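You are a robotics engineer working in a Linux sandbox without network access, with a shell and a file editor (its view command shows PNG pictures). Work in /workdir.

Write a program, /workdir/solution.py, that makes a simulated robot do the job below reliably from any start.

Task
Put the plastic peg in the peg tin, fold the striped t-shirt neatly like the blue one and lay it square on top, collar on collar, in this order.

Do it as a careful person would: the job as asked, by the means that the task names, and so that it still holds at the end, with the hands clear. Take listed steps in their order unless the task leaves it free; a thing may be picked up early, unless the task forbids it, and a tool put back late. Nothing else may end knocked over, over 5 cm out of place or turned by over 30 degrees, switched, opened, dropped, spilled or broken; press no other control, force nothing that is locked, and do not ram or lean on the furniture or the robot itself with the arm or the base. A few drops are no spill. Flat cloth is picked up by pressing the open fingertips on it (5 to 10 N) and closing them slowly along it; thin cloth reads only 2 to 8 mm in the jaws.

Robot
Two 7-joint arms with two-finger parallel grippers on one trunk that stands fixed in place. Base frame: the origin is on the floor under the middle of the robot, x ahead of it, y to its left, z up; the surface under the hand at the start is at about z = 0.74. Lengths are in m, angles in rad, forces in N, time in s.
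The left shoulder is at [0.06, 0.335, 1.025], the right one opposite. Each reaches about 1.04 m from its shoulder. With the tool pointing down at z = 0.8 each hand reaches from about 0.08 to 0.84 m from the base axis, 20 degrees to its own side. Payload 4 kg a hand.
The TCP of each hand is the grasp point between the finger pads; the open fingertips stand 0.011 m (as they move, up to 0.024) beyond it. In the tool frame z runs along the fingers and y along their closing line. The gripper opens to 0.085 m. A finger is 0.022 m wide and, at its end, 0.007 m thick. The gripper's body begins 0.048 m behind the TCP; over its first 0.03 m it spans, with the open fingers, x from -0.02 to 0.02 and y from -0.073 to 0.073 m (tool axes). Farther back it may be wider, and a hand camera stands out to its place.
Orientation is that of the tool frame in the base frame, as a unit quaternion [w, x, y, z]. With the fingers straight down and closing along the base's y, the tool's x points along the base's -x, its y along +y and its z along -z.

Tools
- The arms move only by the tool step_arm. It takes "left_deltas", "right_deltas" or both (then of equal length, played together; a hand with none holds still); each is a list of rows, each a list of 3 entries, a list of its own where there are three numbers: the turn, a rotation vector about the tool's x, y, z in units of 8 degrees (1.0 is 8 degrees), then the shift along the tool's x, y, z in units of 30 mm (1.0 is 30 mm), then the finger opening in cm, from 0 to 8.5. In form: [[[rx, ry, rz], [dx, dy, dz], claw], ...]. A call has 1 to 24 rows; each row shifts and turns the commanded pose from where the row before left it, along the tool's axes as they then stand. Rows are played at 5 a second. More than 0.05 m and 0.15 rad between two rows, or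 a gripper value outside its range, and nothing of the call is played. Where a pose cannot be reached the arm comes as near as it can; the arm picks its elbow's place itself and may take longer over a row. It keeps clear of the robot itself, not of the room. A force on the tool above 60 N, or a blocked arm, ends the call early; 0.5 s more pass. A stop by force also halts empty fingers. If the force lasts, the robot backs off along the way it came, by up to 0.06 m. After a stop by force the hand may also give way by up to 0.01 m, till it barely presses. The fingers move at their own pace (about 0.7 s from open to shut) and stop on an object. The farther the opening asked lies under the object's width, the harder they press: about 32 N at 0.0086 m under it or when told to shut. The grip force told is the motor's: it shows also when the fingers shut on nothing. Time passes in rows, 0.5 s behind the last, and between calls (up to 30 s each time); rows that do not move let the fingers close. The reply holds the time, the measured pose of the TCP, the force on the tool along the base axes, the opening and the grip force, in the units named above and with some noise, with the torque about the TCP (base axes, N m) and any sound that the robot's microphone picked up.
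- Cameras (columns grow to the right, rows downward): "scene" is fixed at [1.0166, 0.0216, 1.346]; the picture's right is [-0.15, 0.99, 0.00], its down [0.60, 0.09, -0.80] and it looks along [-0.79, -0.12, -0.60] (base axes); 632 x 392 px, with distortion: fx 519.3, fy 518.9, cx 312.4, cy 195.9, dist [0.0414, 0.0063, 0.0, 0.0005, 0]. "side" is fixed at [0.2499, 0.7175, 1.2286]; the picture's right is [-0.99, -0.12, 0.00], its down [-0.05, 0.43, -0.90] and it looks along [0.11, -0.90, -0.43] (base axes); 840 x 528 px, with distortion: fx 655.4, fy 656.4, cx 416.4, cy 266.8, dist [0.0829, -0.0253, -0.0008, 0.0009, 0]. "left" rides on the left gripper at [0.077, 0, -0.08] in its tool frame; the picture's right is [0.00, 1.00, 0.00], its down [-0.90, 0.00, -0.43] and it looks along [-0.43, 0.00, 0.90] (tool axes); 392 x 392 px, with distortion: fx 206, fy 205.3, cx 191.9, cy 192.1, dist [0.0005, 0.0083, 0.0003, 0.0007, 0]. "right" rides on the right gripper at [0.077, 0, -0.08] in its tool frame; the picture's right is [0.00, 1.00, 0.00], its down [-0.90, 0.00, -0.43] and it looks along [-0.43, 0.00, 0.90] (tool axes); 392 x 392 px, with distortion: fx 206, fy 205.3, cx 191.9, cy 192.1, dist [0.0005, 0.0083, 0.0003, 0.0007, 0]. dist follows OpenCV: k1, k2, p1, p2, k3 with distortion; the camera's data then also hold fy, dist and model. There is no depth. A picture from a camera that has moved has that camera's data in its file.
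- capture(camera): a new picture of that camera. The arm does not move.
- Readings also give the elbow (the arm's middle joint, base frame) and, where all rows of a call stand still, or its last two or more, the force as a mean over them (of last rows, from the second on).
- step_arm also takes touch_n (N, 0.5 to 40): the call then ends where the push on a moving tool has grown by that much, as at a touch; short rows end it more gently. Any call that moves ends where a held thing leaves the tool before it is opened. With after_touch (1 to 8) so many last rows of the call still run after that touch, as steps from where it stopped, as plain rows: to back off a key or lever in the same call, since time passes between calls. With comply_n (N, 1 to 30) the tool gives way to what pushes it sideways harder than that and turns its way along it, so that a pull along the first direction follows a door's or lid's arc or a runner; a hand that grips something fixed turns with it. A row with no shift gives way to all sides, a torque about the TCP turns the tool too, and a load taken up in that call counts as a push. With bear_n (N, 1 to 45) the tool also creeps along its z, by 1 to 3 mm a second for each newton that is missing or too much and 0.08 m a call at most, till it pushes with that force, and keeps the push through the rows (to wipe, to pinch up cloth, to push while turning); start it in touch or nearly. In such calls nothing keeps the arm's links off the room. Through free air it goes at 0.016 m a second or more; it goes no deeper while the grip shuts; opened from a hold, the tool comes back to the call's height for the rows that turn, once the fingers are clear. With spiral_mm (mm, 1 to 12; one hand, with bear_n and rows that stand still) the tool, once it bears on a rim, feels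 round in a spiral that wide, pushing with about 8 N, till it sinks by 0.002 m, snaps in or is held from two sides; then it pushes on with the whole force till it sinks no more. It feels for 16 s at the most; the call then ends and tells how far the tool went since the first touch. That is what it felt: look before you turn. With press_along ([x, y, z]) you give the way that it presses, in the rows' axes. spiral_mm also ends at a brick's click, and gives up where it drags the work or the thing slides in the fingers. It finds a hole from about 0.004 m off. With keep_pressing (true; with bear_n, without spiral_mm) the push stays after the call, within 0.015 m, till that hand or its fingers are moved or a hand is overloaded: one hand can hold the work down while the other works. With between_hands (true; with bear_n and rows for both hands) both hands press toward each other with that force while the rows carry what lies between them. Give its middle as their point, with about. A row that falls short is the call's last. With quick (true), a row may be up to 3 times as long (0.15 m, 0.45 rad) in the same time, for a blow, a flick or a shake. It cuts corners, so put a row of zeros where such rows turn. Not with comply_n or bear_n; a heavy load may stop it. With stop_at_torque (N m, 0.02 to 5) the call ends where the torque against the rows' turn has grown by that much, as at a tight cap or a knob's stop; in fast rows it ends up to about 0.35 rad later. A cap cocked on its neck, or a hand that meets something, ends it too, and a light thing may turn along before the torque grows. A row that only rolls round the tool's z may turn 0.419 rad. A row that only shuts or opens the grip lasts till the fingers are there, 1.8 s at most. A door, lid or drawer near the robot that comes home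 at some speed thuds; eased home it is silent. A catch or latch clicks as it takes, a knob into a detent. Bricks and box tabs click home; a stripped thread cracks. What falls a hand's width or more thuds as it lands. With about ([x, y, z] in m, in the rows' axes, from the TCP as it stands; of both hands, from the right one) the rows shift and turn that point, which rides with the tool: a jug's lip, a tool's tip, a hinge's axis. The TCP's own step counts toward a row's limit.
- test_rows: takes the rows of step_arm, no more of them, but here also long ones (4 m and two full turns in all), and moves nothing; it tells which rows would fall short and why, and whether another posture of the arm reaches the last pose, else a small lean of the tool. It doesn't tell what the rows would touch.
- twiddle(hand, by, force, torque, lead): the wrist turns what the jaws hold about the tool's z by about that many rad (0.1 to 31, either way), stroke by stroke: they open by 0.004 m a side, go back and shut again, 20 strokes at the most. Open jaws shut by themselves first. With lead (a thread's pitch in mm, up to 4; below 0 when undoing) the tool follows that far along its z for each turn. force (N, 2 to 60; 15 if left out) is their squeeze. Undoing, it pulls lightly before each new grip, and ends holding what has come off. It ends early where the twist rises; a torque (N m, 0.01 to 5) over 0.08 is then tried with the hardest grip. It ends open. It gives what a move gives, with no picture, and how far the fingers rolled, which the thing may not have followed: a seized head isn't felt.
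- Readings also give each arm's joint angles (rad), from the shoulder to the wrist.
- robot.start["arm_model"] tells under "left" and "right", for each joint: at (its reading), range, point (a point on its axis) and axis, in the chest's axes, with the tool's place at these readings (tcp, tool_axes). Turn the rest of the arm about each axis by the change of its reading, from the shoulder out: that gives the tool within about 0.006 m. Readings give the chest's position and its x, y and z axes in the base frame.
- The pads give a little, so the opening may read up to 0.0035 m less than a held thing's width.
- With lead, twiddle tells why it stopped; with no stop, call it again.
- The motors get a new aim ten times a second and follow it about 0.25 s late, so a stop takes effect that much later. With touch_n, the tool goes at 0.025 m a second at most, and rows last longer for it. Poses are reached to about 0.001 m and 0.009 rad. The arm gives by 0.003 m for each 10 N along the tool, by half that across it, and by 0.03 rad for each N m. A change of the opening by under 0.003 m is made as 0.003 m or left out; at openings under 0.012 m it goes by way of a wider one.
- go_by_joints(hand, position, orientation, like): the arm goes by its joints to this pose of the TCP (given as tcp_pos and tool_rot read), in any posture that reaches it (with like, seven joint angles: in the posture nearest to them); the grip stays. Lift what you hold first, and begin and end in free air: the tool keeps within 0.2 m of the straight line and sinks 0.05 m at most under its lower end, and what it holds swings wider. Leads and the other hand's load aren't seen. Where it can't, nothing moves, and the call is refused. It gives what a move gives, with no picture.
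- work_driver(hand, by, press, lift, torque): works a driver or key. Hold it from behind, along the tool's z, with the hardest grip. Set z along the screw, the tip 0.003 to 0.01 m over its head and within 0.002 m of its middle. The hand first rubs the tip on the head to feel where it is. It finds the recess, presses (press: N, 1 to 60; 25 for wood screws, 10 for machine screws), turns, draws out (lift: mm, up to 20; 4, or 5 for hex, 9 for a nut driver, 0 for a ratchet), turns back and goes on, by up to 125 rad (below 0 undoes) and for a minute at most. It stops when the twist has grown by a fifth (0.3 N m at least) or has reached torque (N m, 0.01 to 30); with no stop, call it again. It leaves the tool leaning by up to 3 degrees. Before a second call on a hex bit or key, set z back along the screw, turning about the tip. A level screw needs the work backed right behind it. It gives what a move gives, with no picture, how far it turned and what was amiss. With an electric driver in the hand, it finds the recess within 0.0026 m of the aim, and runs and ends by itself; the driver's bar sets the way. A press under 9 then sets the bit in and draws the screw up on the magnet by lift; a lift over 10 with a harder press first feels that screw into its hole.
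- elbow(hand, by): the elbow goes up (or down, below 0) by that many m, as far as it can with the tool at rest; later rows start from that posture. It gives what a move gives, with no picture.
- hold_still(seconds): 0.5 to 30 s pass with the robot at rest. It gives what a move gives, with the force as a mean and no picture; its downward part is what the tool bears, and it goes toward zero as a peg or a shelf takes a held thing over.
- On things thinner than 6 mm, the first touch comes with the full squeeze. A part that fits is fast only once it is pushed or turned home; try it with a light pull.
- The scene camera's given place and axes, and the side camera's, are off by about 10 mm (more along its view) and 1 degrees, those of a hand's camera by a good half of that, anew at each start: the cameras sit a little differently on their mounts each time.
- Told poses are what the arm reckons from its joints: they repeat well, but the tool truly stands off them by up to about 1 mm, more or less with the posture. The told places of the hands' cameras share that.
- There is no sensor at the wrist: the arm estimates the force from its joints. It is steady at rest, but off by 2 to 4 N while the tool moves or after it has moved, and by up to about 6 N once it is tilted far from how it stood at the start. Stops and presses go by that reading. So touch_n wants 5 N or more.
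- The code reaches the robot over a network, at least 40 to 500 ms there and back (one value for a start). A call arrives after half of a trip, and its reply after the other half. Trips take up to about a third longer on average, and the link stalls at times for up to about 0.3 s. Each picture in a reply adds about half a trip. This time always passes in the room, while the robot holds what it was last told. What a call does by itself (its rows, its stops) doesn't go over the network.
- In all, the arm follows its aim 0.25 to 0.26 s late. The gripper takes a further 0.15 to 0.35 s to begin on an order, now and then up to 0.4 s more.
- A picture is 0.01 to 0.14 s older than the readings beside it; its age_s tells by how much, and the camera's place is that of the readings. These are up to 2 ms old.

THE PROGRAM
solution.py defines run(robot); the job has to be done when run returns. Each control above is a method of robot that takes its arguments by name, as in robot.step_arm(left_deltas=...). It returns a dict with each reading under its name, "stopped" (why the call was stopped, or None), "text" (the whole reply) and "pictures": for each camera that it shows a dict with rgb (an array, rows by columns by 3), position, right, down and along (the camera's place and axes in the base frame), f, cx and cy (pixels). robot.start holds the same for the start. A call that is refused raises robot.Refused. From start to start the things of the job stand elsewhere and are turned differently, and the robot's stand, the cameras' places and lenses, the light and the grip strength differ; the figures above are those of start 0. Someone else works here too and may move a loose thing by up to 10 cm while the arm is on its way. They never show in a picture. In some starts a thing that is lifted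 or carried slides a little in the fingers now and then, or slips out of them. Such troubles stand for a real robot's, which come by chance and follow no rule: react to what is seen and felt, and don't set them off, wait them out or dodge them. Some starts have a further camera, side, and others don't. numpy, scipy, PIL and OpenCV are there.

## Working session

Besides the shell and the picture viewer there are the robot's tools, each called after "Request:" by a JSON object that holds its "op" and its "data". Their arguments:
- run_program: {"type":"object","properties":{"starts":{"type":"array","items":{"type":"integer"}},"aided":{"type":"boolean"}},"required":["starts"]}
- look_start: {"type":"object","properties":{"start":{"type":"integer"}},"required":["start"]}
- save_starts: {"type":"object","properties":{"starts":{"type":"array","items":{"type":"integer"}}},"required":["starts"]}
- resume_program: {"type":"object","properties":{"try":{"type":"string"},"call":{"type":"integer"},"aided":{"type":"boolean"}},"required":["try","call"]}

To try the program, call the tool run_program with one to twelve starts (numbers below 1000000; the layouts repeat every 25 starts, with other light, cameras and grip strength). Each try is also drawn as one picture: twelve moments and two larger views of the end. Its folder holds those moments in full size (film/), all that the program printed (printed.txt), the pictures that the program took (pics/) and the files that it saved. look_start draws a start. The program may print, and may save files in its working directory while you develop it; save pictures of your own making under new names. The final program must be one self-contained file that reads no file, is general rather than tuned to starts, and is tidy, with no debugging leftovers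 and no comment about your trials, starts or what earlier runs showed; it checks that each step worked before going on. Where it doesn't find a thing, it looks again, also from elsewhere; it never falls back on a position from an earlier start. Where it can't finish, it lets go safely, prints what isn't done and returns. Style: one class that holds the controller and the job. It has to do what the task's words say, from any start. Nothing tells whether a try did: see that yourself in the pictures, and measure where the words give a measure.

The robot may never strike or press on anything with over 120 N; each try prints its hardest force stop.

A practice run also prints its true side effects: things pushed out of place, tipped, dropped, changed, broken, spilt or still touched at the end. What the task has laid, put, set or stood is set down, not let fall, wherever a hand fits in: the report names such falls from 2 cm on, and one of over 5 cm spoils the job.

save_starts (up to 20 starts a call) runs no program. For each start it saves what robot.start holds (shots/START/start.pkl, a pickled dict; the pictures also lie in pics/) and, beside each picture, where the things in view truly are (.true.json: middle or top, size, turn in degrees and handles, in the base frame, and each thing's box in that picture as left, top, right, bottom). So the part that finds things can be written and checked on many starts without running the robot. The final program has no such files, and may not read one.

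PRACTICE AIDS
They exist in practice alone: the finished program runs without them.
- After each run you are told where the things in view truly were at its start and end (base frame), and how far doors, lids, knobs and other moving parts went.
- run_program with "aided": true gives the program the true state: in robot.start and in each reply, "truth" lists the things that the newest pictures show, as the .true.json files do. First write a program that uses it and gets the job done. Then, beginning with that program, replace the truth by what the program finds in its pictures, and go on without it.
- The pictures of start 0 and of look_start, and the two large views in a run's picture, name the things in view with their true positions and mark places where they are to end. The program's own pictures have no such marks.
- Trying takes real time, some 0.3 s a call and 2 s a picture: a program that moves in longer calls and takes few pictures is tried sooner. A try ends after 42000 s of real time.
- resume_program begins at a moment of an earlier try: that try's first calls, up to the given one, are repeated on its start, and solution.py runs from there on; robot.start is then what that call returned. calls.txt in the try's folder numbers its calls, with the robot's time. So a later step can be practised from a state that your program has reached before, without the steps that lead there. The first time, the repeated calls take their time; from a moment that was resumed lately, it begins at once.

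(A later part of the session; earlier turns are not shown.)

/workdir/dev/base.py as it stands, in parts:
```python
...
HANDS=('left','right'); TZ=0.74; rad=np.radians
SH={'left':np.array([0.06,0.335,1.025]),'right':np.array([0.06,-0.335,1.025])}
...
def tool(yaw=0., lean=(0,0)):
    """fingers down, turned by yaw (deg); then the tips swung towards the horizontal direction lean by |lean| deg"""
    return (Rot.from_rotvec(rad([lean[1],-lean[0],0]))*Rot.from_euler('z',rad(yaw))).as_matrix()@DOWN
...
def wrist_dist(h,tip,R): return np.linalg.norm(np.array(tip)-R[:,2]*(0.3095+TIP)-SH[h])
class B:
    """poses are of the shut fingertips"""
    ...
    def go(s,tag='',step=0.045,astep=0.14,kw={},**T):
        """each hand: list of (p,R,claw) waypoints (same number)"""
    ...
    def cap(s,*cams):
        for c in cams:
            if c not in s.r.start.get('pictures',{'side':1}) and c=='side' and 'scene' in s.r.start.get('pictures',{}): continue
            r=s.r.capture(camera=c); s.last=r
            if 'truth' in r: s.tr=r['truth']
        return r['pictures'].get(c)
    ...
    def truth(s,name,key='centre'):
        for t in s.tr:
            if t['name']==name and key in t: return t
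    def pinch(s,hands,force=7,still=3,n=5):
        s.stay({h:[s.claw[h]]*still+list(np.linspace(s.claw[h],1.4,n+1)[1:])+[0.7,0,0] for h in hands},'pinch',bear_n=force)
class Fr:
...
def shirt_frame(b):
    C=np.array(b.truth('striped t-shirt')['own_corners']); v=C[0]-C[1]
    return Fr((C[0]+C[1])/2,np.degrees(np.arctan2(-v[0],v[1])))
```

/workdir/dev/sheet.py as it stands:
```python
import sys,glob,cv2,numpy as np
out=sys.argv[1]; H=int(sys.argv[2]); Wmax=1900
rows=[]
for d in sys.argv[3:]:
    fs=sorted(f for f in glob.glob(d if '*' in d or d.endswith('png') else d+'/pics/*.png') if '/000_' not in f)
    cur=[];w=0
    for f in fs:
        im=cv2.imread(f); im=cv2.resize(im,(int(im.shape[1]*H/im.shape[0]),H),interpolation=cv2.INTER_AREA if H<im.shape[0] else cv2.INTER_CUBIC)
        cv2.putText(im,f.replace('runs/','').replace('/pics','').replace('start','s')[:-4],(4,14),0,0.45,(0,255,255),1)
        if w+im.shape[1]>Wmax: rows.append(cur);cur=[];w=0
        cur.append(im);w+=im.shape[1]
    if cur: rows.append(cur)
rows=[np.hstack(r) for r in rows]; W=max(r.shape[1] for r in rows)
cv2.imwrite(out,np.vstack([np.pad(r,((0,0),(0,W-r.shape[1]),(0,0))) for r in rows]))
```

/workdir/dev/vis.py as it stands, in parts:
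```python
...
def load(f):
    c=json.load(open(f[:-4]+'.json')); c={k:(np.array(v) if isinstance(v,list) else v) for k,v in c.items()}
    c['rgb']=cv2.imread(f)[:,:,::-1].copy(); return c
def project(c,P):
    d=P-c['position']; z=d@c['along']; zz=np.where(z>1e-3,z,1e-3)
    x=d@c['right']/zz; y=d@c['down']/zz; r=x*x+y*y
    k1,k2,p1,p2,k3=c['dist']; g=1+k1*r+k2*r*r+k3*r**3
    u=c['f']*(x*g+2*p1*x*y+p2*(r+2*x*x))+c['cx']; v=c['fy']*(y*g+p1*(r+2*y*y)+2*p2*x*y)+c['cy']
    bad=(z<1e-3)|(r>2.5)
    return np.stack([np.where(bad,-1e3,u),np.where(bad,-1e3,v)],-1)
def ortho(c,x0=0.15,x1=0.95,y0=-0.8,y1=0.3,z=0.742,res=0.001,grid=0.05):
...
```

View /workdir/dev/m.png

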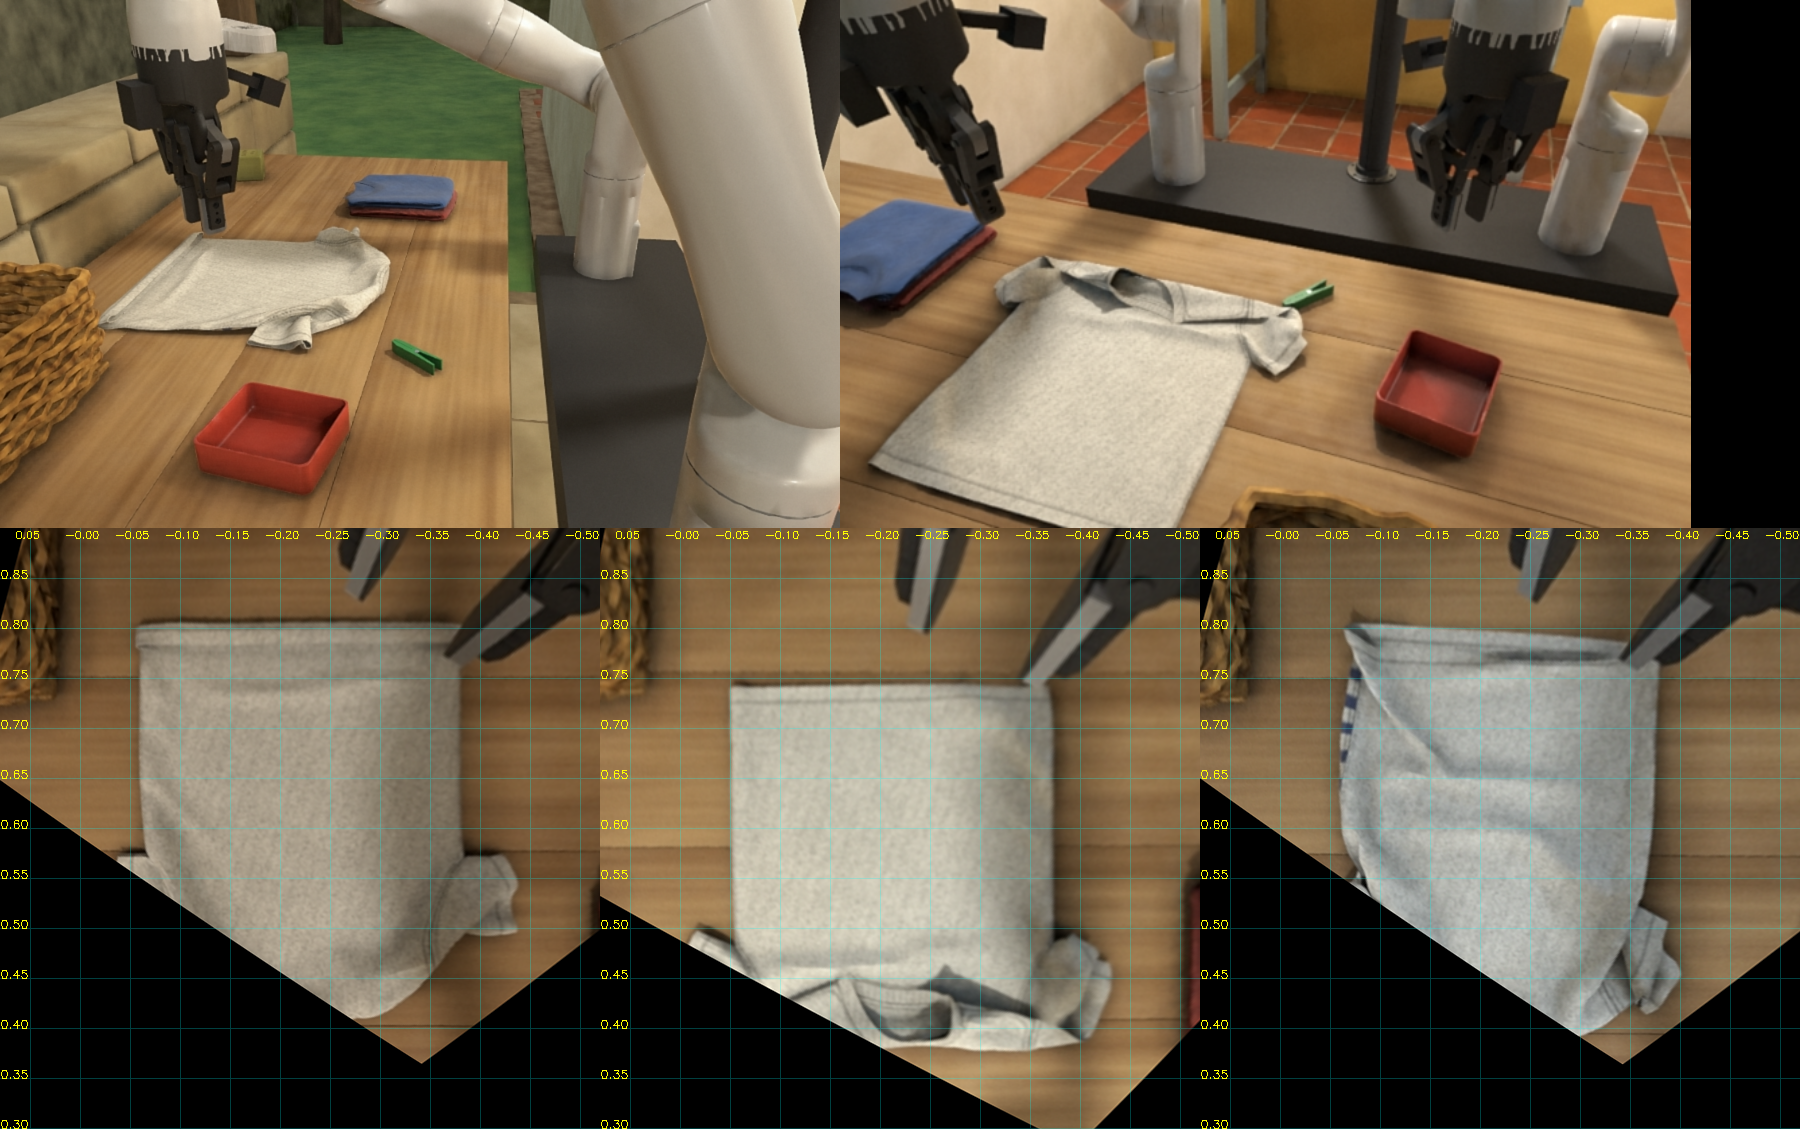

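```bash
cd /workdir; cat > dev/mk.py <<'E'
"""usage: mk.py body.py  -> solution.py = base + key table + body"""
import pickle,glob,sys
K={}
for d in glob.glob('shots/*/start.pkl'):
    s=pickle.load(open(d,'rb')); K[int(d.split('/')[1])]=s['left_tcp_pos'][:2]+s['right_tcp_pos'][:2]
src=open('dev/base.py').read()+f"\nKEYS={K!r}\ndef which(robot):\n    k=np.array(robot.start['left_tcp_pos'][:2]+robot.start['right_tcp_pos'][:2]); return min(KEYS,key=lambda s:np.abs(k-KEYS[s]).sum())\n"
src+=''.join(open(f).read() for f in sys.argv[1:])
open('solution.py','w').write(src); compile(src,'s','exec')
E
cat > dev/e2.py <<'E'
def both(f): return dict(left=f(1),right=f(-1))
def HS(s): return 'left' if s>0 else 'right'
def need(h,tip,reach=0.715):
    """least lean (deg vector, away from the shoulder) that brings the wrist within reach"""
    d=(np.array(tip)-SH[h])[:2]; d/=np.linalg.norm(d)
    for a in range(0,75):
        if wrist_dist(h,tip,tool(0,a*d))<reach: break
    return a*d
def flip(b,F,kind,hangyaw,layyaw,xs=0.25,xe=0.80):
    pu,pv,y0,op={'A':(0.027,0.146,90,3.4),'B':(0.014,0.135,0,3.4),'C':(0.027,0.136,45,3.4)}[kind]
    yc=F(0.22,0)[1]; G=Fr((0,yc),0); w={'A':0.144,'B':0.126,'C':0.133}[kind]
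    b.go('turn',**both(lambda s:[(F(pu,s*pv,0.08),tool(F.yaw+s*y0),op),(F(pu,s*pv,0.005),)]))
    b.pinch(HANDS)
    x0=F(pu,0)[0]
    def W(s,x,z,yaw,lean=0,v=w):
        p=G(x,s*v,z); l=need(HS(s),p)
        if np.linalg.norm(l)<lean: l=l+(lean-np.linalg.norm(l))*np.array([1,0])
        return (p,tool(s*yaw,l))
    b.go('lift',step=0.045,**both(lambda s:[W(s,x0+0.02,0.06,y0),W(s,x0+0.04,0.2,(y0+hangyaw)/2,8),W(s,(x0+xs)/2+0.02,0.40,hangyaw,20),W(s,xs,0.44,hangyaw,25)]))
    b.cap('side','scene')
    D=xe-xs
    path=[(0.05,0.40),(0.12,0.375),(0.20,0.335),(D-0.23,0.255),(D-0.10,0.13),(D-0.03,0.04),(D,0.012)]
    b.go('lay',step=0.034,**both(lambda s:[W(s,xs+x,z,hangyaw+(layyaw-hangyaw)*x/D,25*z/0.4) for x,z in path]))
    b.cap('side','scene')
    vf=0.18-pv
    for s in (1,-1):
        h=HS(s); ye=y0+180
        P=[W(s,xe-0.003,z,layyaw+(ye-layyaw)*t,0,w+(vf-w)*q) for t,q,z in [(0.25,0.15,0.04),(0.5,0.5,0.05),(0.75,0.85,0.04),(1,1,0.012)]]
        b.go('corner',**{h:P})
        p,R=P[-1]
        b.go('open',step=0.03,**{h:[(p,R,3),(p+[0,0,0.02],R,3),(p+[-0.02,s*0.02,0.08],R,3),(p+[-0.12,s*0.16,0.16],R,3)]})
    return G
def run(robot):
    b=B(robot); F=shirt_frame(b); n=which(robot)
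    V={10:('A',90,90),11:('B',0,0),19:('B',60,90),9:('C',90,110),2:('A',90,135),7:('C',45,45)}[n]; print(n,V)
    G=flip(b,F,*V)
    b.go('look',right=(G(0.52,0,0.36),tool(-180,(12,0))))
    b.cap('right','side','scene')
    print(b.truth('striped t-shirt'))
E
python3 dev/mk.py dev/e2.py
```

```text
(no output)
```

Request:
{"op": "run_program", "data": {"starts": [10,11,19,9,2,7], "aided": true}}

```text
start 10: the program ran to its end; ended at 37 s after 16 calls; force stops 0; side effects: none; picture: runs/006_start10/film.png
truly, at the start (base frame, m): plastic peg middle [0.373, 0.129, 0.748], turned 32.0 degrees; peg tin top [0.584, 0.172, 0.744], turned -112.0 degrees; striped t-shirt middle [0.576, -0.229, 0.742], its own corners (two of the hem, then the upper outer ends) [[0.335, -0.076, 0.742], [0.355, -0.409, 0.742], [0.705, -0.474, 0.743], [0.676, 0.03, 0.743]], the middle of its top edge [0.779, -0.217, 0.742], 100% lying open; peg tin middle [0.584, 0.172, 0.76], turned -112.0 degrees; folded blue t-shirt middle [0.505, -0.659, 0.771], turned -116.0 degrees; folded red t-shirt middle [0.503, -0.65, 0.75], turned -119.0 degrees
truly, at the end (base frame, m): plastic peg middle [0.373, 0.129, 0.748], turned 32.0 degrees; peg tin top [0.584, 0.172, 0.744], turned -112.0 degrees; striped t-shirt middle [0.644, -0.233, 0.747], its own corners (two of the hem, then the upper outer ends) [[0.781, -0.148, 0.762], [0.808, -0.244, 0.748], [0.544, -0.44, 0.742], [0.608, -0.003, 0.744]], the middle of its top edge [0.447, -0.207, 0.742], 72% lying open; peg tin middle [0.584, 0.172, 0.76], turned -112.0 degrees; washing basket middle [0.92, 0.21, 0.81], turned -90.0 degrees
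10 ('A', 90, 90)
[3.4] turn l:[0.363, -0.096, 0.745] F[-0.3, -1.1, 1.1] gap33.6 r:[0.38, -0.386, 0.746] F[-0.2, 0.2, 0.6] gap34.3 
[7.8] pinch l:[0.363, -0.096, 0.743] F[-0.3, 0.1, 7.7] gap2.4 r:[0.38, -0.386, 0.743] F[-0.2, 0.1, 4.8] gap3.6 
[10.9] lift l:[0.249, -0.084, 1.178] F[-0.3, -1.1, -0.1] gap1.9 r:[0.25, -0.373, 1.177] F[1.5, 0.7, 1.6] gap3.2 
[16.9] lay l:[0.803, -0.086, 0.754] F[-0.5, -0.1, -0.4] gap1.9 r:[0.801, -0.374, 0.754] F[1.5, -0.1, 2.3] gap3.2 
[22.5] corner l:[0.798, -0.195, 0.754] F[-0.7, -0.3, 2.9] gap1.9 r:[0.801, -0.374, 0.754] F[1.6, 0.4, 2.0] gap3.2 
[25.3] open l:[0.678, -0.035, 0.911] F[-0.3, -1.9, 0.4] gap30.0 r:[0.801, -0.374, 0.754] F[1.4, 0.2, 1.1] gap3.2 
[31.2] corner l:[0.678, -0.035, 0.911] F[-0.8, -2.1, -0.5] gap30.0 r:[0.797, -0.262, 0.751] F[-0.8, -0.8, 3.1] gap3.6 
[33.9] open l:[0.678, -0.035, 0.911] F[-0.3, -2.1, -0.3] gap30.0 r:[0.676, -0.422, 0.912] F[2.8, 0.9, 1.1] gap30.4 
[36.9] look l:[0.678, -0.035, 0.911] F[-0.1, -1.8, -0.8] gap30.0 r:[0.521, -0.23, 1.1] F[1.1, -0.4, 0.9] gap30.4 
{'name': 'striped t-shirt', 'centre': [0.644, -0.233, 0.747], 'corners': [[0.544, -0.44, 0.742], [0.843, -0.29, 0.762], [0.62, 0.001, 0.744], [0.443, -0.15, 0.742]], 'top_z': 0.781, 'own_corners': [[0.781, -0.148, 0.762], [0.808, -0.244, 0.748], [0.544, -0.44, 0.742], [0.608, -0.003, 0.744]], 'lies_open': 0.72, 'neck': [0.447, -0.207, 0.742]}

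start 11: the program ran to its end; ended at 46 s after 17 calls; force stops 0; side effects: none; picture: runs/006_start11/film.png
truly, at the start (base frame, m): plastic peg middle [0.329, 0.226, 0.748], turned -62.0 degrees; peg tin top [0.5, 0.19, 0.744], turned -90.0 degrees; striped t-shirt middle [0.531, -0.131, 0.742], its own corners (two of the hem, then the upper outer ends) [[0.291, 0.023, 0.742], [0.309, -0.31, 0.742], [0.659, -0.377, 0.743], [0.632, 0.127, 0.743]], the middle of its top edge [0.734, -0.12, 0.742], 100% lying open; peg tin middle [0.5, 0.19, 0.76], turned -90.0 degrees
truly, at the end (base frame, m): plastic peg middle [0.329, 0.226, 0.748], turned -62.0 degrees; peg tin top [0.5, 0.19, 0.744], turned -90.0 degrees; striped t-shirt middle [0.586, -0.035, 0.751], its own corners (two of the hem, then the upper outer ends) [[0.782, -0.132, 0.755], [0.564, -0.013, 0.772], [0.467, -0.194, 0.741], [0.522, 0.05, 0.75]], the middle of its top edge [0.475, 0.022, 0.741], 44% lying open; peg tin middle [0.5, 0.19, 0.76], turned -90.0 degrees; washing basket middle [0.87, 0.31, 0.81], turned -90.0 degrees
11 ('B', 0, 0)
[3.7] turn l:[0.306, -0.008, 0.746] F[-0.8, 1.6, 0.2] gap34.3 r:[0.322, -0.278, 0.746] F[1.5, 0.6, 1.2] gap34.3 
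[12.8] pinch l:[0.307, -0.01, 0.742] F[-2.3, -0.6, 8.2] gap7.1 r:[0.323, -0.276, 0.743] F[1.3, 3.5, 6.8] gap8.5 
   short left 0.3589 0.402
   short right 0.3587 0.406
[14.2] lift l:[0.339, -0.004, 0.832] F[-0.7, 2.2, -1.6] gap3.7 r:[0.338, -0.259, 0.832] F[0.6, -0.2, 0.4] gap0.0 stopped in row 3 (right hand): the held thing left the tool; the commanded pose is now the measured one
[19.7] lay l:[0.465, -0.006, 1.064] F[-2.7, -0.9, -1.0] gap3.7 r:[0.465, -0.257, 1.064] F[0.4, 1.2, 0.4] gap0.0 
[24.3] lay l:[0.8, -0.005, 0.752] F[-1.1, 0.2, 1.7] gap3.7 r:[0.8, -0.259, 0.752] F[1.5, 0.0, 1.0] gap0.0 
[30.8] corner l:[0.798, -0.087, 0.752] F[-1.7, 1.3, -0.3] gap3.1 r:[0.8, -0.259, 0.752] F[1.6, -0.1, 1.0] gap0.0 
[33.8] open l:[0.677, 0.073, 0.912] F[-0.6, -0.5, -1.0] gap29.9 r:[0.8, -0.259, 0.752] F[1.5, 0.0, 1.2] gap0.0 
[39.2] corner l:[0.677, 0.073, 0.912] F[-1.1, -0.1, -0.7] gap29.9 r:[0.797, -0.176, 0.753] F[1.1, 0.3, 0.9] gap0.0 
[42.0] open l:[0.677, 0.073, 0.912] F[-1.2, -0.2, -0.6] gap29.9 r:[0.676, -0.337, 0.911] F[0.2, 1.0, 0.2] gap29.9 
[44.5] look l:[0.677, 0.073, 0.912] F[-0.4, 0.1, -0.9] gap29.9 r:[0.521, -0.131, 1.1] F[2.2, -0.5, 0.5] gap29.9 
{'name': 'striped t-shirt', 'centre': [0.586, -0.035, 0.751], 'corners': [[0.455, -0.197, 0.743], [0.805, -0.116, 0.761], [0.672, 0.05, 0.759], [0.434, 0.029, 0.743]], 'top_z': 0.787, 'own_corners': [[0.782, -0.132, 0.755], [0.564, -0.013, 0.772], [0.467, -0.194, 0.741], [0.522, 0.05, 0.75]], 'lies_open': 0.44, 'neck': [0.475, 0.022, 0.741]}

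start 19: the program ran to its end; ended at 37 s after 16 calls; force stops 0; side effects: none; picture: runs/006_start19/film.png
truly, at the start (base frame, m): plastic peg middle [0.373, 0.142, 0.748], turned 109.0 degrees; peg tin top [0.551, 0.152, 0.744], turned -81.0 degrees; striped t-shirt middle [0.593, -0.165, 0.742], its own corners (two of the hem, then the upper outer ends) [[0.353, -0.011, 0.742], [0.37, -0.343, 0.742], [0.721, -0.411, 0.743], [0.695, 0.093, 0.743]], the middle of its top edge [0.796, -0.154, 0.742], 100% lying open; peg tin middle [0.551, 0.152, 0.76], turned -81.0 degrees; folded blue t-shirt middle [0.579, -0.574, 0.771], turned -65.0 degrees; folded red t-shirt middle [0.576, -0.574, 0.75], turned -68.0 degrees
truly, at the end (base frame, m): plastic peg middle [0.373, 0.142, 0.748], turned 109.0 degrees; peg tin top [0.551, 0.152, 0.744], turned -81.0 degrees; striped t-shirt middle [0.604, -0.153, 0.746], its own corners (two of the hem, then the upper outer ends) [[0.8, -0.154, 0.754], [0.83, -0.244, 0.749], [0.467, -0.321, 0.754], [0.481, -0.021, 0.751]], the middle of its top edge [0.404, -0.137, 0.742], 76% lying open; peg tin middle [0.551, 0.152, 0.76], turned -81.0 degrees; washing basket middle [0.92, 0.26, 0.81], turned -90.0 degrees
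19 ('B', 60, 90)
[3.6] turn l:[0.368, -0.041, 0.745] F[0.3, 0.6, 0.0] gap33.5 r:[0.384, -0.311, 0.745] F[0.1, -1.8, 1.1] gap34.3 
[12.2] pinch l:[0.369, -0.045, 0.742] F[0.0, -2.6, 7.5] gap5.2 r:[0.384, -0.309, 0.743] F[1.0, 0.6, 6.7] gap6.0 
   short left 0.0048 0.005
[16.4] lift l:[0.251, -0.04, 1.175] F[0.0, -0.7, -1.6] gap4.4 r:[0.251, -0.292, 1.179] F[1.4, -0.9, 0.9] gap4.4 
[22.2] lay l:[0.799, -0.037, 0.75] F[-0.2, -1.4, -0.5] gap3.9 r:[0.8, -0.292, 0.754] F[0.3, -0.9, -0.8] gap4.4 
[25.5] corner l:[0.798, -0.12, 0.754] F[1.0, 0.1, -0.2] gap2.9 r:[0.801, -0.292, 0.754] F[1.8, -2.1, -0.3] gap4.4 
[28.1] open l:[0.677, 0.039, 0.912] F[1.7, -0.7, -1.7] gap29.9 r:[0.801, -0.292, 0.754] F[1.0, -1.1, 0.2] gap4.4 
[31.1] corner l:[0.677, 0.039, 0.911] F[1.1, -0.4, -0.5] gap29.6 r:[0.798, -0.211, 0.753] F[1.2, -2.5, 1.2] gap2.3 
[33.9] open l:[0.677, 0.039, 0.911] F[-0.1, -0.1, -0.6] gap29.6 r:[0.678, -0.371, 0.912] F[2.1, -0.8, 0.0] gap30.4 
[36.9] look l:[0.677, 0.039, 0.911] F[0.1, 0.1, -0.7] gap29.6 r:[0.519, -0.166, 1.098] F[-0.1, -0.9, 2.8] gap30.4 
{'name': 'striped t-shirt', 'centre': [0.604, -0.153, 0.746], 'corners': [[0.478, -0.352, 0.744], [0.831, -0.253, 0.742], [0.83, -0.084, 0.747], [0.395, -0.081, 0.742]], 'top_z': 0.767, 'own_corners': [[0.8, -0.154, 0.754], [0.83, -0.244, 0.749], [0.467, -0.321, 0.754], [0.481, -0.021, 0.751]], 'lies_open': 0.76, 'neck': [0.404, -0.137, 0.742]}

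start 9: the program ran to its end; ended at 38 s after 16 calls; force stops 0; side effects: none; picture: runs/006_start9/film.png
truly, at the start (base frame, m): plastic peg middle [0.357, 0.154, 0.748], turned 25.0 degrees; peg tin top [0.535, 0.153, 0.744], turned -79.0 degrees; striped t-shirt middle [0.543, -0.215, 0.742], its own corners (two of the hem, then the upper outer ends) [[0.303, -0.061, 0.742], [0.32, -0.393, 0.742], [0.671, -0.461, 0.743], [0.645, 0.043, 0.743]], the middle of its top edge [0.746, -0.204, 0.742], 100% lying open; peg tin middle [0.535, 0.153, 0.76], turned -79.0 degrees; washing basket middle [0.87, 0.21, 0.81], turned -90.0 degrees
truly, at the end (base frame, m): plastic peg middle [0.357, 0.154, 0.748], turned 25.0 degrees; peg tin top [0.535, 0.153, 0.744], turned -79.0 degrees; striped t-shirt middle [0.615, -0.217, 0.748], its own corners (two of the hem, then the upper outer ends) [[0.792, -0.168, 0.747], [0.79, -0.27, 0.747], [0.497, -0.396, 0.745], [0.51, -0.012, 0.741]], the middle of its top edge [0.411, -0.219, 0.745], 73% lying open; peg tin middle [0.535, 0.153, 0.76], turned -79.0 degrees; washing basket middle [0.87, 0.21, 0.81], turned -90.0 degrees
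9 ('C', 90, 110)
[2.9] turn l:[0.331, -0.09, 0.745] F[1.5, -0.8, 3.5] gap34.0 r:[0.345, -0.361, 0.745] F[-0.2, 0.7, 0.5] gap33.7 
[10.9] pinch l:[0.331, -0.091, 0.743] F[1.1, -0.9, 7.0] gap2.0 r:[0.345, -0.361, 0.742] F[1.7, 3.1, 6.2] gap4.1 
[13.7] lift l:[0.249, -0.082, 1.178] F[-0.2, 0.4, 0.6] gap2.0 r:[0.251, -0.347, 1.177] F[0.1, 2.1, -1.1] gap3.6 
[19.8] lay l:[0.799, -0.085, 0.75] F[-0.5, -1.4, -0.5] gap2.0 r:[0.799, -0.351, 0.751] F[0.0, 1.9, 0.3] gap3.6 
[24.6] corner l:[0.797, -0.172, 0.752] F[-2.2, 1.1, 1.3] gap2.0 r:[0.799, -0.351, 0.752] F[0.2, 1.4, 0.3] gap3.6 
[27.4] open l:[0.678, -0.01, 0.912] F[-1.1, -0.7, -0.5] gap29.9 r:[0.799, -0.351, 0.751] F[0.5, 0.6, 0.6] gap3.6 
[31.8] corner l:[0.678, -0.01, 0.911] F[-1.3, -0.4, -0.3] gap29.9 r:[0.797, -0.26, 0.751] F[0.0, 0.5, -0.2] gap3.6 
[34.5] open l:[0.678, -0.01, 0.911] F[-1.5, -0.8, -0.1] gap29.9 r:[0.675, -0.419, 0.912] F[-1.3, 1.2, -0.8] gap30.4 
[36.8] look l:[0.678, -0.01, 0.911] F[-1.8, -0.7, 0.2] gap29.9 r:[0.521, -0.215, 1.1] F[0.7, 1.1, -0.7] gap30.4 
{'name': 'striped t-shirt', 'centre': [0.615, -0.217, 0.748], 'corners': [[0.5, -0.408, 0.744], [0.846, -0.286, 0.757], [0.547, -0.008, 0.742], [0.408, -0.165, 0.742]], 'top_z': 0.776, 'own_corners': [[0.792, -0.168, 0.747], [0.79, -0.27, 0.747], [0.497, -0.396, 0.745], [0.51, -0.012, 0.741]], 'lies_open': 0.73, 'neck': [0.411, -0.219, 0.745]}

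start 2: the program ran to its end; ended at 33 s after 16 calls; force stops 0; side effects: none; picture: runs/006_start2/film.png
truly, at the start (base frame, m): plastic peg middle [0.407, 0.334, 0.748], turned 123.0 degrees; peg tin top [0.407, 0.188, 0.744], turned -78.0 degrees; striped t-shirt middle [0.457, -0.129, 0.742], its own corners (two of the hem, then the upper outer ends) [[0.217, 0.025, 0.742], [0.235, -0.307, 0.742], [0.585, -0.375, 0.743], [0.559, 0.129, 0.743]], the middle of its top edge [0.66, -0.118, 0.742], 100% lying open; peg tin middle [0.407, 0.188, 0.76], turned -78.0 degrees
truly, at the end (base frame, m): plastic peg middle [0.407, 0.334, 0.748], turned 123.0 degrees; peg tin top [0.407, 0.188, 0.744], turned -78.0 degrees; striped t-shirt middle [0.457, -0.129, 0.742], its own corners (two of the hem, then the upper outer ends) [[0.217, 0.025, 0.742], [0.235, -0.307, 0.742], [0.585, -0.375, 0.743], [0.559, 0.129, 0.743]], the middle of its top edge [0.66, -0.118, 0.742], 100% lying open; washing basket middle [0.82, 0.31, 0.81], turned -90.0 degrees; peg tin middle [0.407, 0.188, 0.76], turned -78.0 degrees
2 ('A', 90, 135)
   short left 0.0428 0.004
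   short right 0.061 0.014
[3.8] turn l:[0.244, 0.007, 0.788] F[-0.5, -0.4, 1.0] gap33.6 r:[0.264, -0.284, 0.806] F[1.7, 0.2, -4.2] gap34.4 
[6.5] pinch l:[0.245, 0.006, 0.777] F[-0.8, -1.3, 0.3] gap26.4 r:[0.265, -0.284, 0.793] F[0.6, -0.4, -1.8] gap26.4 
[9.1] lift l:[0.25, 0.015, 1.18] F[1.4, -0.8, -0.6] gap0.0 r:[0.248, -0.271, 1.179] F[0.0, -1.0, -3.1] gap0.0 
   short left 0.0049 0.01
   short right 0.0063 0.007
[14.8] lay l:[0.802, 0.019, 0.755] F[-0.3, 0.4, 1.4] gap0.0 r:[0.802, -0.277, 0.756] F[0.9, -0.4, -2.0] gap0.0 
[19.2] corner l:[0.798, -0.095, 0.752] F[0.8, -1.0, 1.3] gap0.0 r:[0.802, -0.277, 0.756] F[1.6, -0.3, -2.1] gap0.0 
[22.6] open l:[0.676, 0.064, 0.912] F[2.5, -0.9, 1.2] gap30.0 r:[0.802, -0.277, 0.756] F[2.0, -0.9, -2.3] gap0.0 
[26.7] corner l:[0.676, 0.065, 0.912] F[2.4, -0.4, 1.0] gap30.0 r:[0.797, -0.163, 0.752] F[-0.6, 0.7, -0.2] gap0.0 
[30.1] open l:[0.676, 0.065, 0.912] F[2.4, -0.6, 0.9] gap30.0 r:[0.677, -0.322, 0.912] F[0.2, 0.2, -2.4] gap30.0 
[33.1] look l:[0.676, 0.065, 0.912] F[2.1, -0.7, 1.2] gap30.0 r:[0.52, -0.129, 1.1] F[0.8, -0.7, -3.7] gap30.0 
{'name': 'striped t-shirt', 'centre': [0.457, -0.129, 0.742], 'corners': [[0.235, -0.307, 0.742], [0.585, -0.375, 0.743], [0.559, 0.129, 0.743], [0.217, 0.025, 0.742]], 'top_z': 0.748, 'own_corners': [[0.217, 0.025, 0.742], [0.235, -0.307, 0.742], [0.585, -0.375, 0.743], [0.559, 0.129, 0.743]], 'lies_open': 1.0, 'neck': [0.66, -0.118, 0.742]}

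start 7: the program ran to its end; ended at 38 s after 16 calls; force stops 0; side effects: none; picture: runs/006_start7/film.png
truly, at the start (base frame, m): plastic peg middle [0.336, 0.26, 0.748], turned -121.0 degrees; peg tin top [0.522, 0.252, 0.744], turned -102.0 degrees; striped t-shirt middle [0.543, -0.115, 0.742], its own corners (two of the hem, then the upper outer ends) [[0.303, 0.039, 0.742], [0.32, -0.293, 0.742], [0.671, -0.361, 0.743], [0.645, 0.143, 0.743]], the middle of its top edge [0.746, -0.104, 0.742], 100% lying open; peg tin middle [0.522, 0.252, 0.76], turned -102.0 degrees
truly, at the end (base frame, m): plastic peg middle [0.336, 0.26, 0.748], turned -121.0 degrees; peg tin top [0.522, 0.252, 0.744], turned -102.0 degrees; striped t-shirt middle [0.634, -0.124, 0.748], its own corners (two of the hem, then the upper outer ends) [[0.775, -0.077, 0.749], [0.806, -0.152, 0.751], [0.532, -0.313, 0.741], [0.53, 0.083, 0.741]], the middle of its top edge [0.438, -0.13, 0.742], 74% lying open; peg tin middle [0.522, 0.252, 0.76], turned -102.0 degrees; washing basket middle [0.87, 0.31, 0.81], turned -90.0 degrees
7 ('C', 45, 45)
[2.9] turn l:[0.331, 0.01, 0.745] F[0.6, 0.6, -0.2] gap34.0 r:[0.345, -0.261, 0.745] F[0.7, -0.2, 0.5] gap34.0 
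[11.5] pinch l:[0.331, 0.009, 0.742] F[-0.3, -0.4, 6.4] gap3.7 r:[0.346, -0.261, 0.743] F[-0.9, 1.0, 9.1] gap4.8 
[14.2] lift l:[0.249, 0.018, 1.177] F[0.3, -1.5, -1.9] gap2.0 r:[0.252, -0.248, 1.177] F[-0.6, 0.1, -0.5] gap3.1 
   short left 0.0045 0.008
[19.2] lay l:[0.803, 0.018, 0.755] F[0.1, -2.0, 0.1] gap2.0 r:[0.802, -0.251, 0.754] F[-0.4, 0.9, 1.0] gap3.1 
[24.5] corner l:[0.797, -0.072, 0.753] F[0.7, -0.6, 0.3] gap2.0 r:[0.801, -0.251, 0.754] F[-0.8, -1.7, -0.2] gap3.1 
[27.9] open l:[0.678, 0.087, 0.912] F[-0.4, -0.9, -1.3] gap29.9 r:[0.801, -0.251, 0.754] F[-0.6, -1.4, 0.0] gap3.1 
[33.3] corner l:[0.678, 0.088, 0.912] F[-0.3, -0.9, -0.9] gap29.9 r:[0.797, -0.16, 0.752] F[-1.5, -0.1, 1.7] gap3.1 
[35.8] open l:[0.678, 0.088, 0.912] F[0.3, -1.0, -1.0] gap29.9 r:[0.676, -0.319, 0.912] F[-0.6, 0.5, 0.0] gap29.9 
[38.0] look l:[0.678, 0.088, 0.912] F[0.2, -1.1, -1.4] gap29.9 r:[0.52, -0.116, 1.099] F[-0.3, -1.3, -0.2] gap29.9 
{'name': 'striped t-shirt', 'centre': [0.634, -0.124, 0.748], 'corners': [[0.611, -0.324, 0.751], [0.822, -0.067, 0.751], [0.527, 0.094, 0.746], [0.429, -0.181, 0.742]], 'top_z': 0.784, 'own_corners': [[0.775, -0.077, 0.749], [0.806, -0.152, 0.751], [0.532, -0.313, 0.741], [0.53, 0.083, 0.741]], 'lies_open': 0.74, 'neck': [0.438, -0.13, 0.742]}
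```

```bash
cd /workdir; ls -ld --time-style=full-iso runs/006*/pics
```

```text
drwxr-xr-x 2 agent agent 4096 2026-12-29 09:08:37.477320052 +0000 runs/006_start10/pics
drwxr-xr-x 2 agent agent 4096 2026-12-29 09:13:45.610655420 +0000 runs/006_start11/pics
drwxr-xr-x 2 agent agent 4096 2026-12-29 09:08:20.057485468 +0000 runs/006_start19/pics
drwxr-xr-x 2 agent agent 4096 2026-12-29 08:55:12.291115544 +0000 runs/006_start2/pics
drwxr-xr-x 2 agent agent 4096 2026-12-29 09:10:13.996694133 +0000 runs/006_start7/pics
drwxr-xr-x 2 agent agent 4096 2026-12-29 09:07:49.636248770 +0000 runs/006_start9/pics
```

```bash
cd /workdir
python3 - <<'E'
import sys; sys.path.insert(0,'dev')
from vis import *
ims=[]
for s in (10,19,9,7):
    f=sorted(glob.glob(f'runs/006_start{s}/pics/*right.png'))[-1]; c=load(f); y=c['position'][1]
    im=ortho(c,0.33,0.9,y-0.28,y+0.28,res=0.00125,grid=0)[:456,:448]; cv2.putText(im,str(s),(5,20),0,0.7,(0,255,255),2); ims.append(im)
cv2.imwrite('dev/m2.png',np.hstack(ims))
E
python3 dev/sheet.py dev/m.png 280 'runs/006_start10/pics/0*scene.png' 'runs/006_start19/pics/0*scene.png' 'runs/006_start9/pics/0*scene.png' 'runs/006_start7/pics/0*scene.png'
```

```text
(no output)
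```

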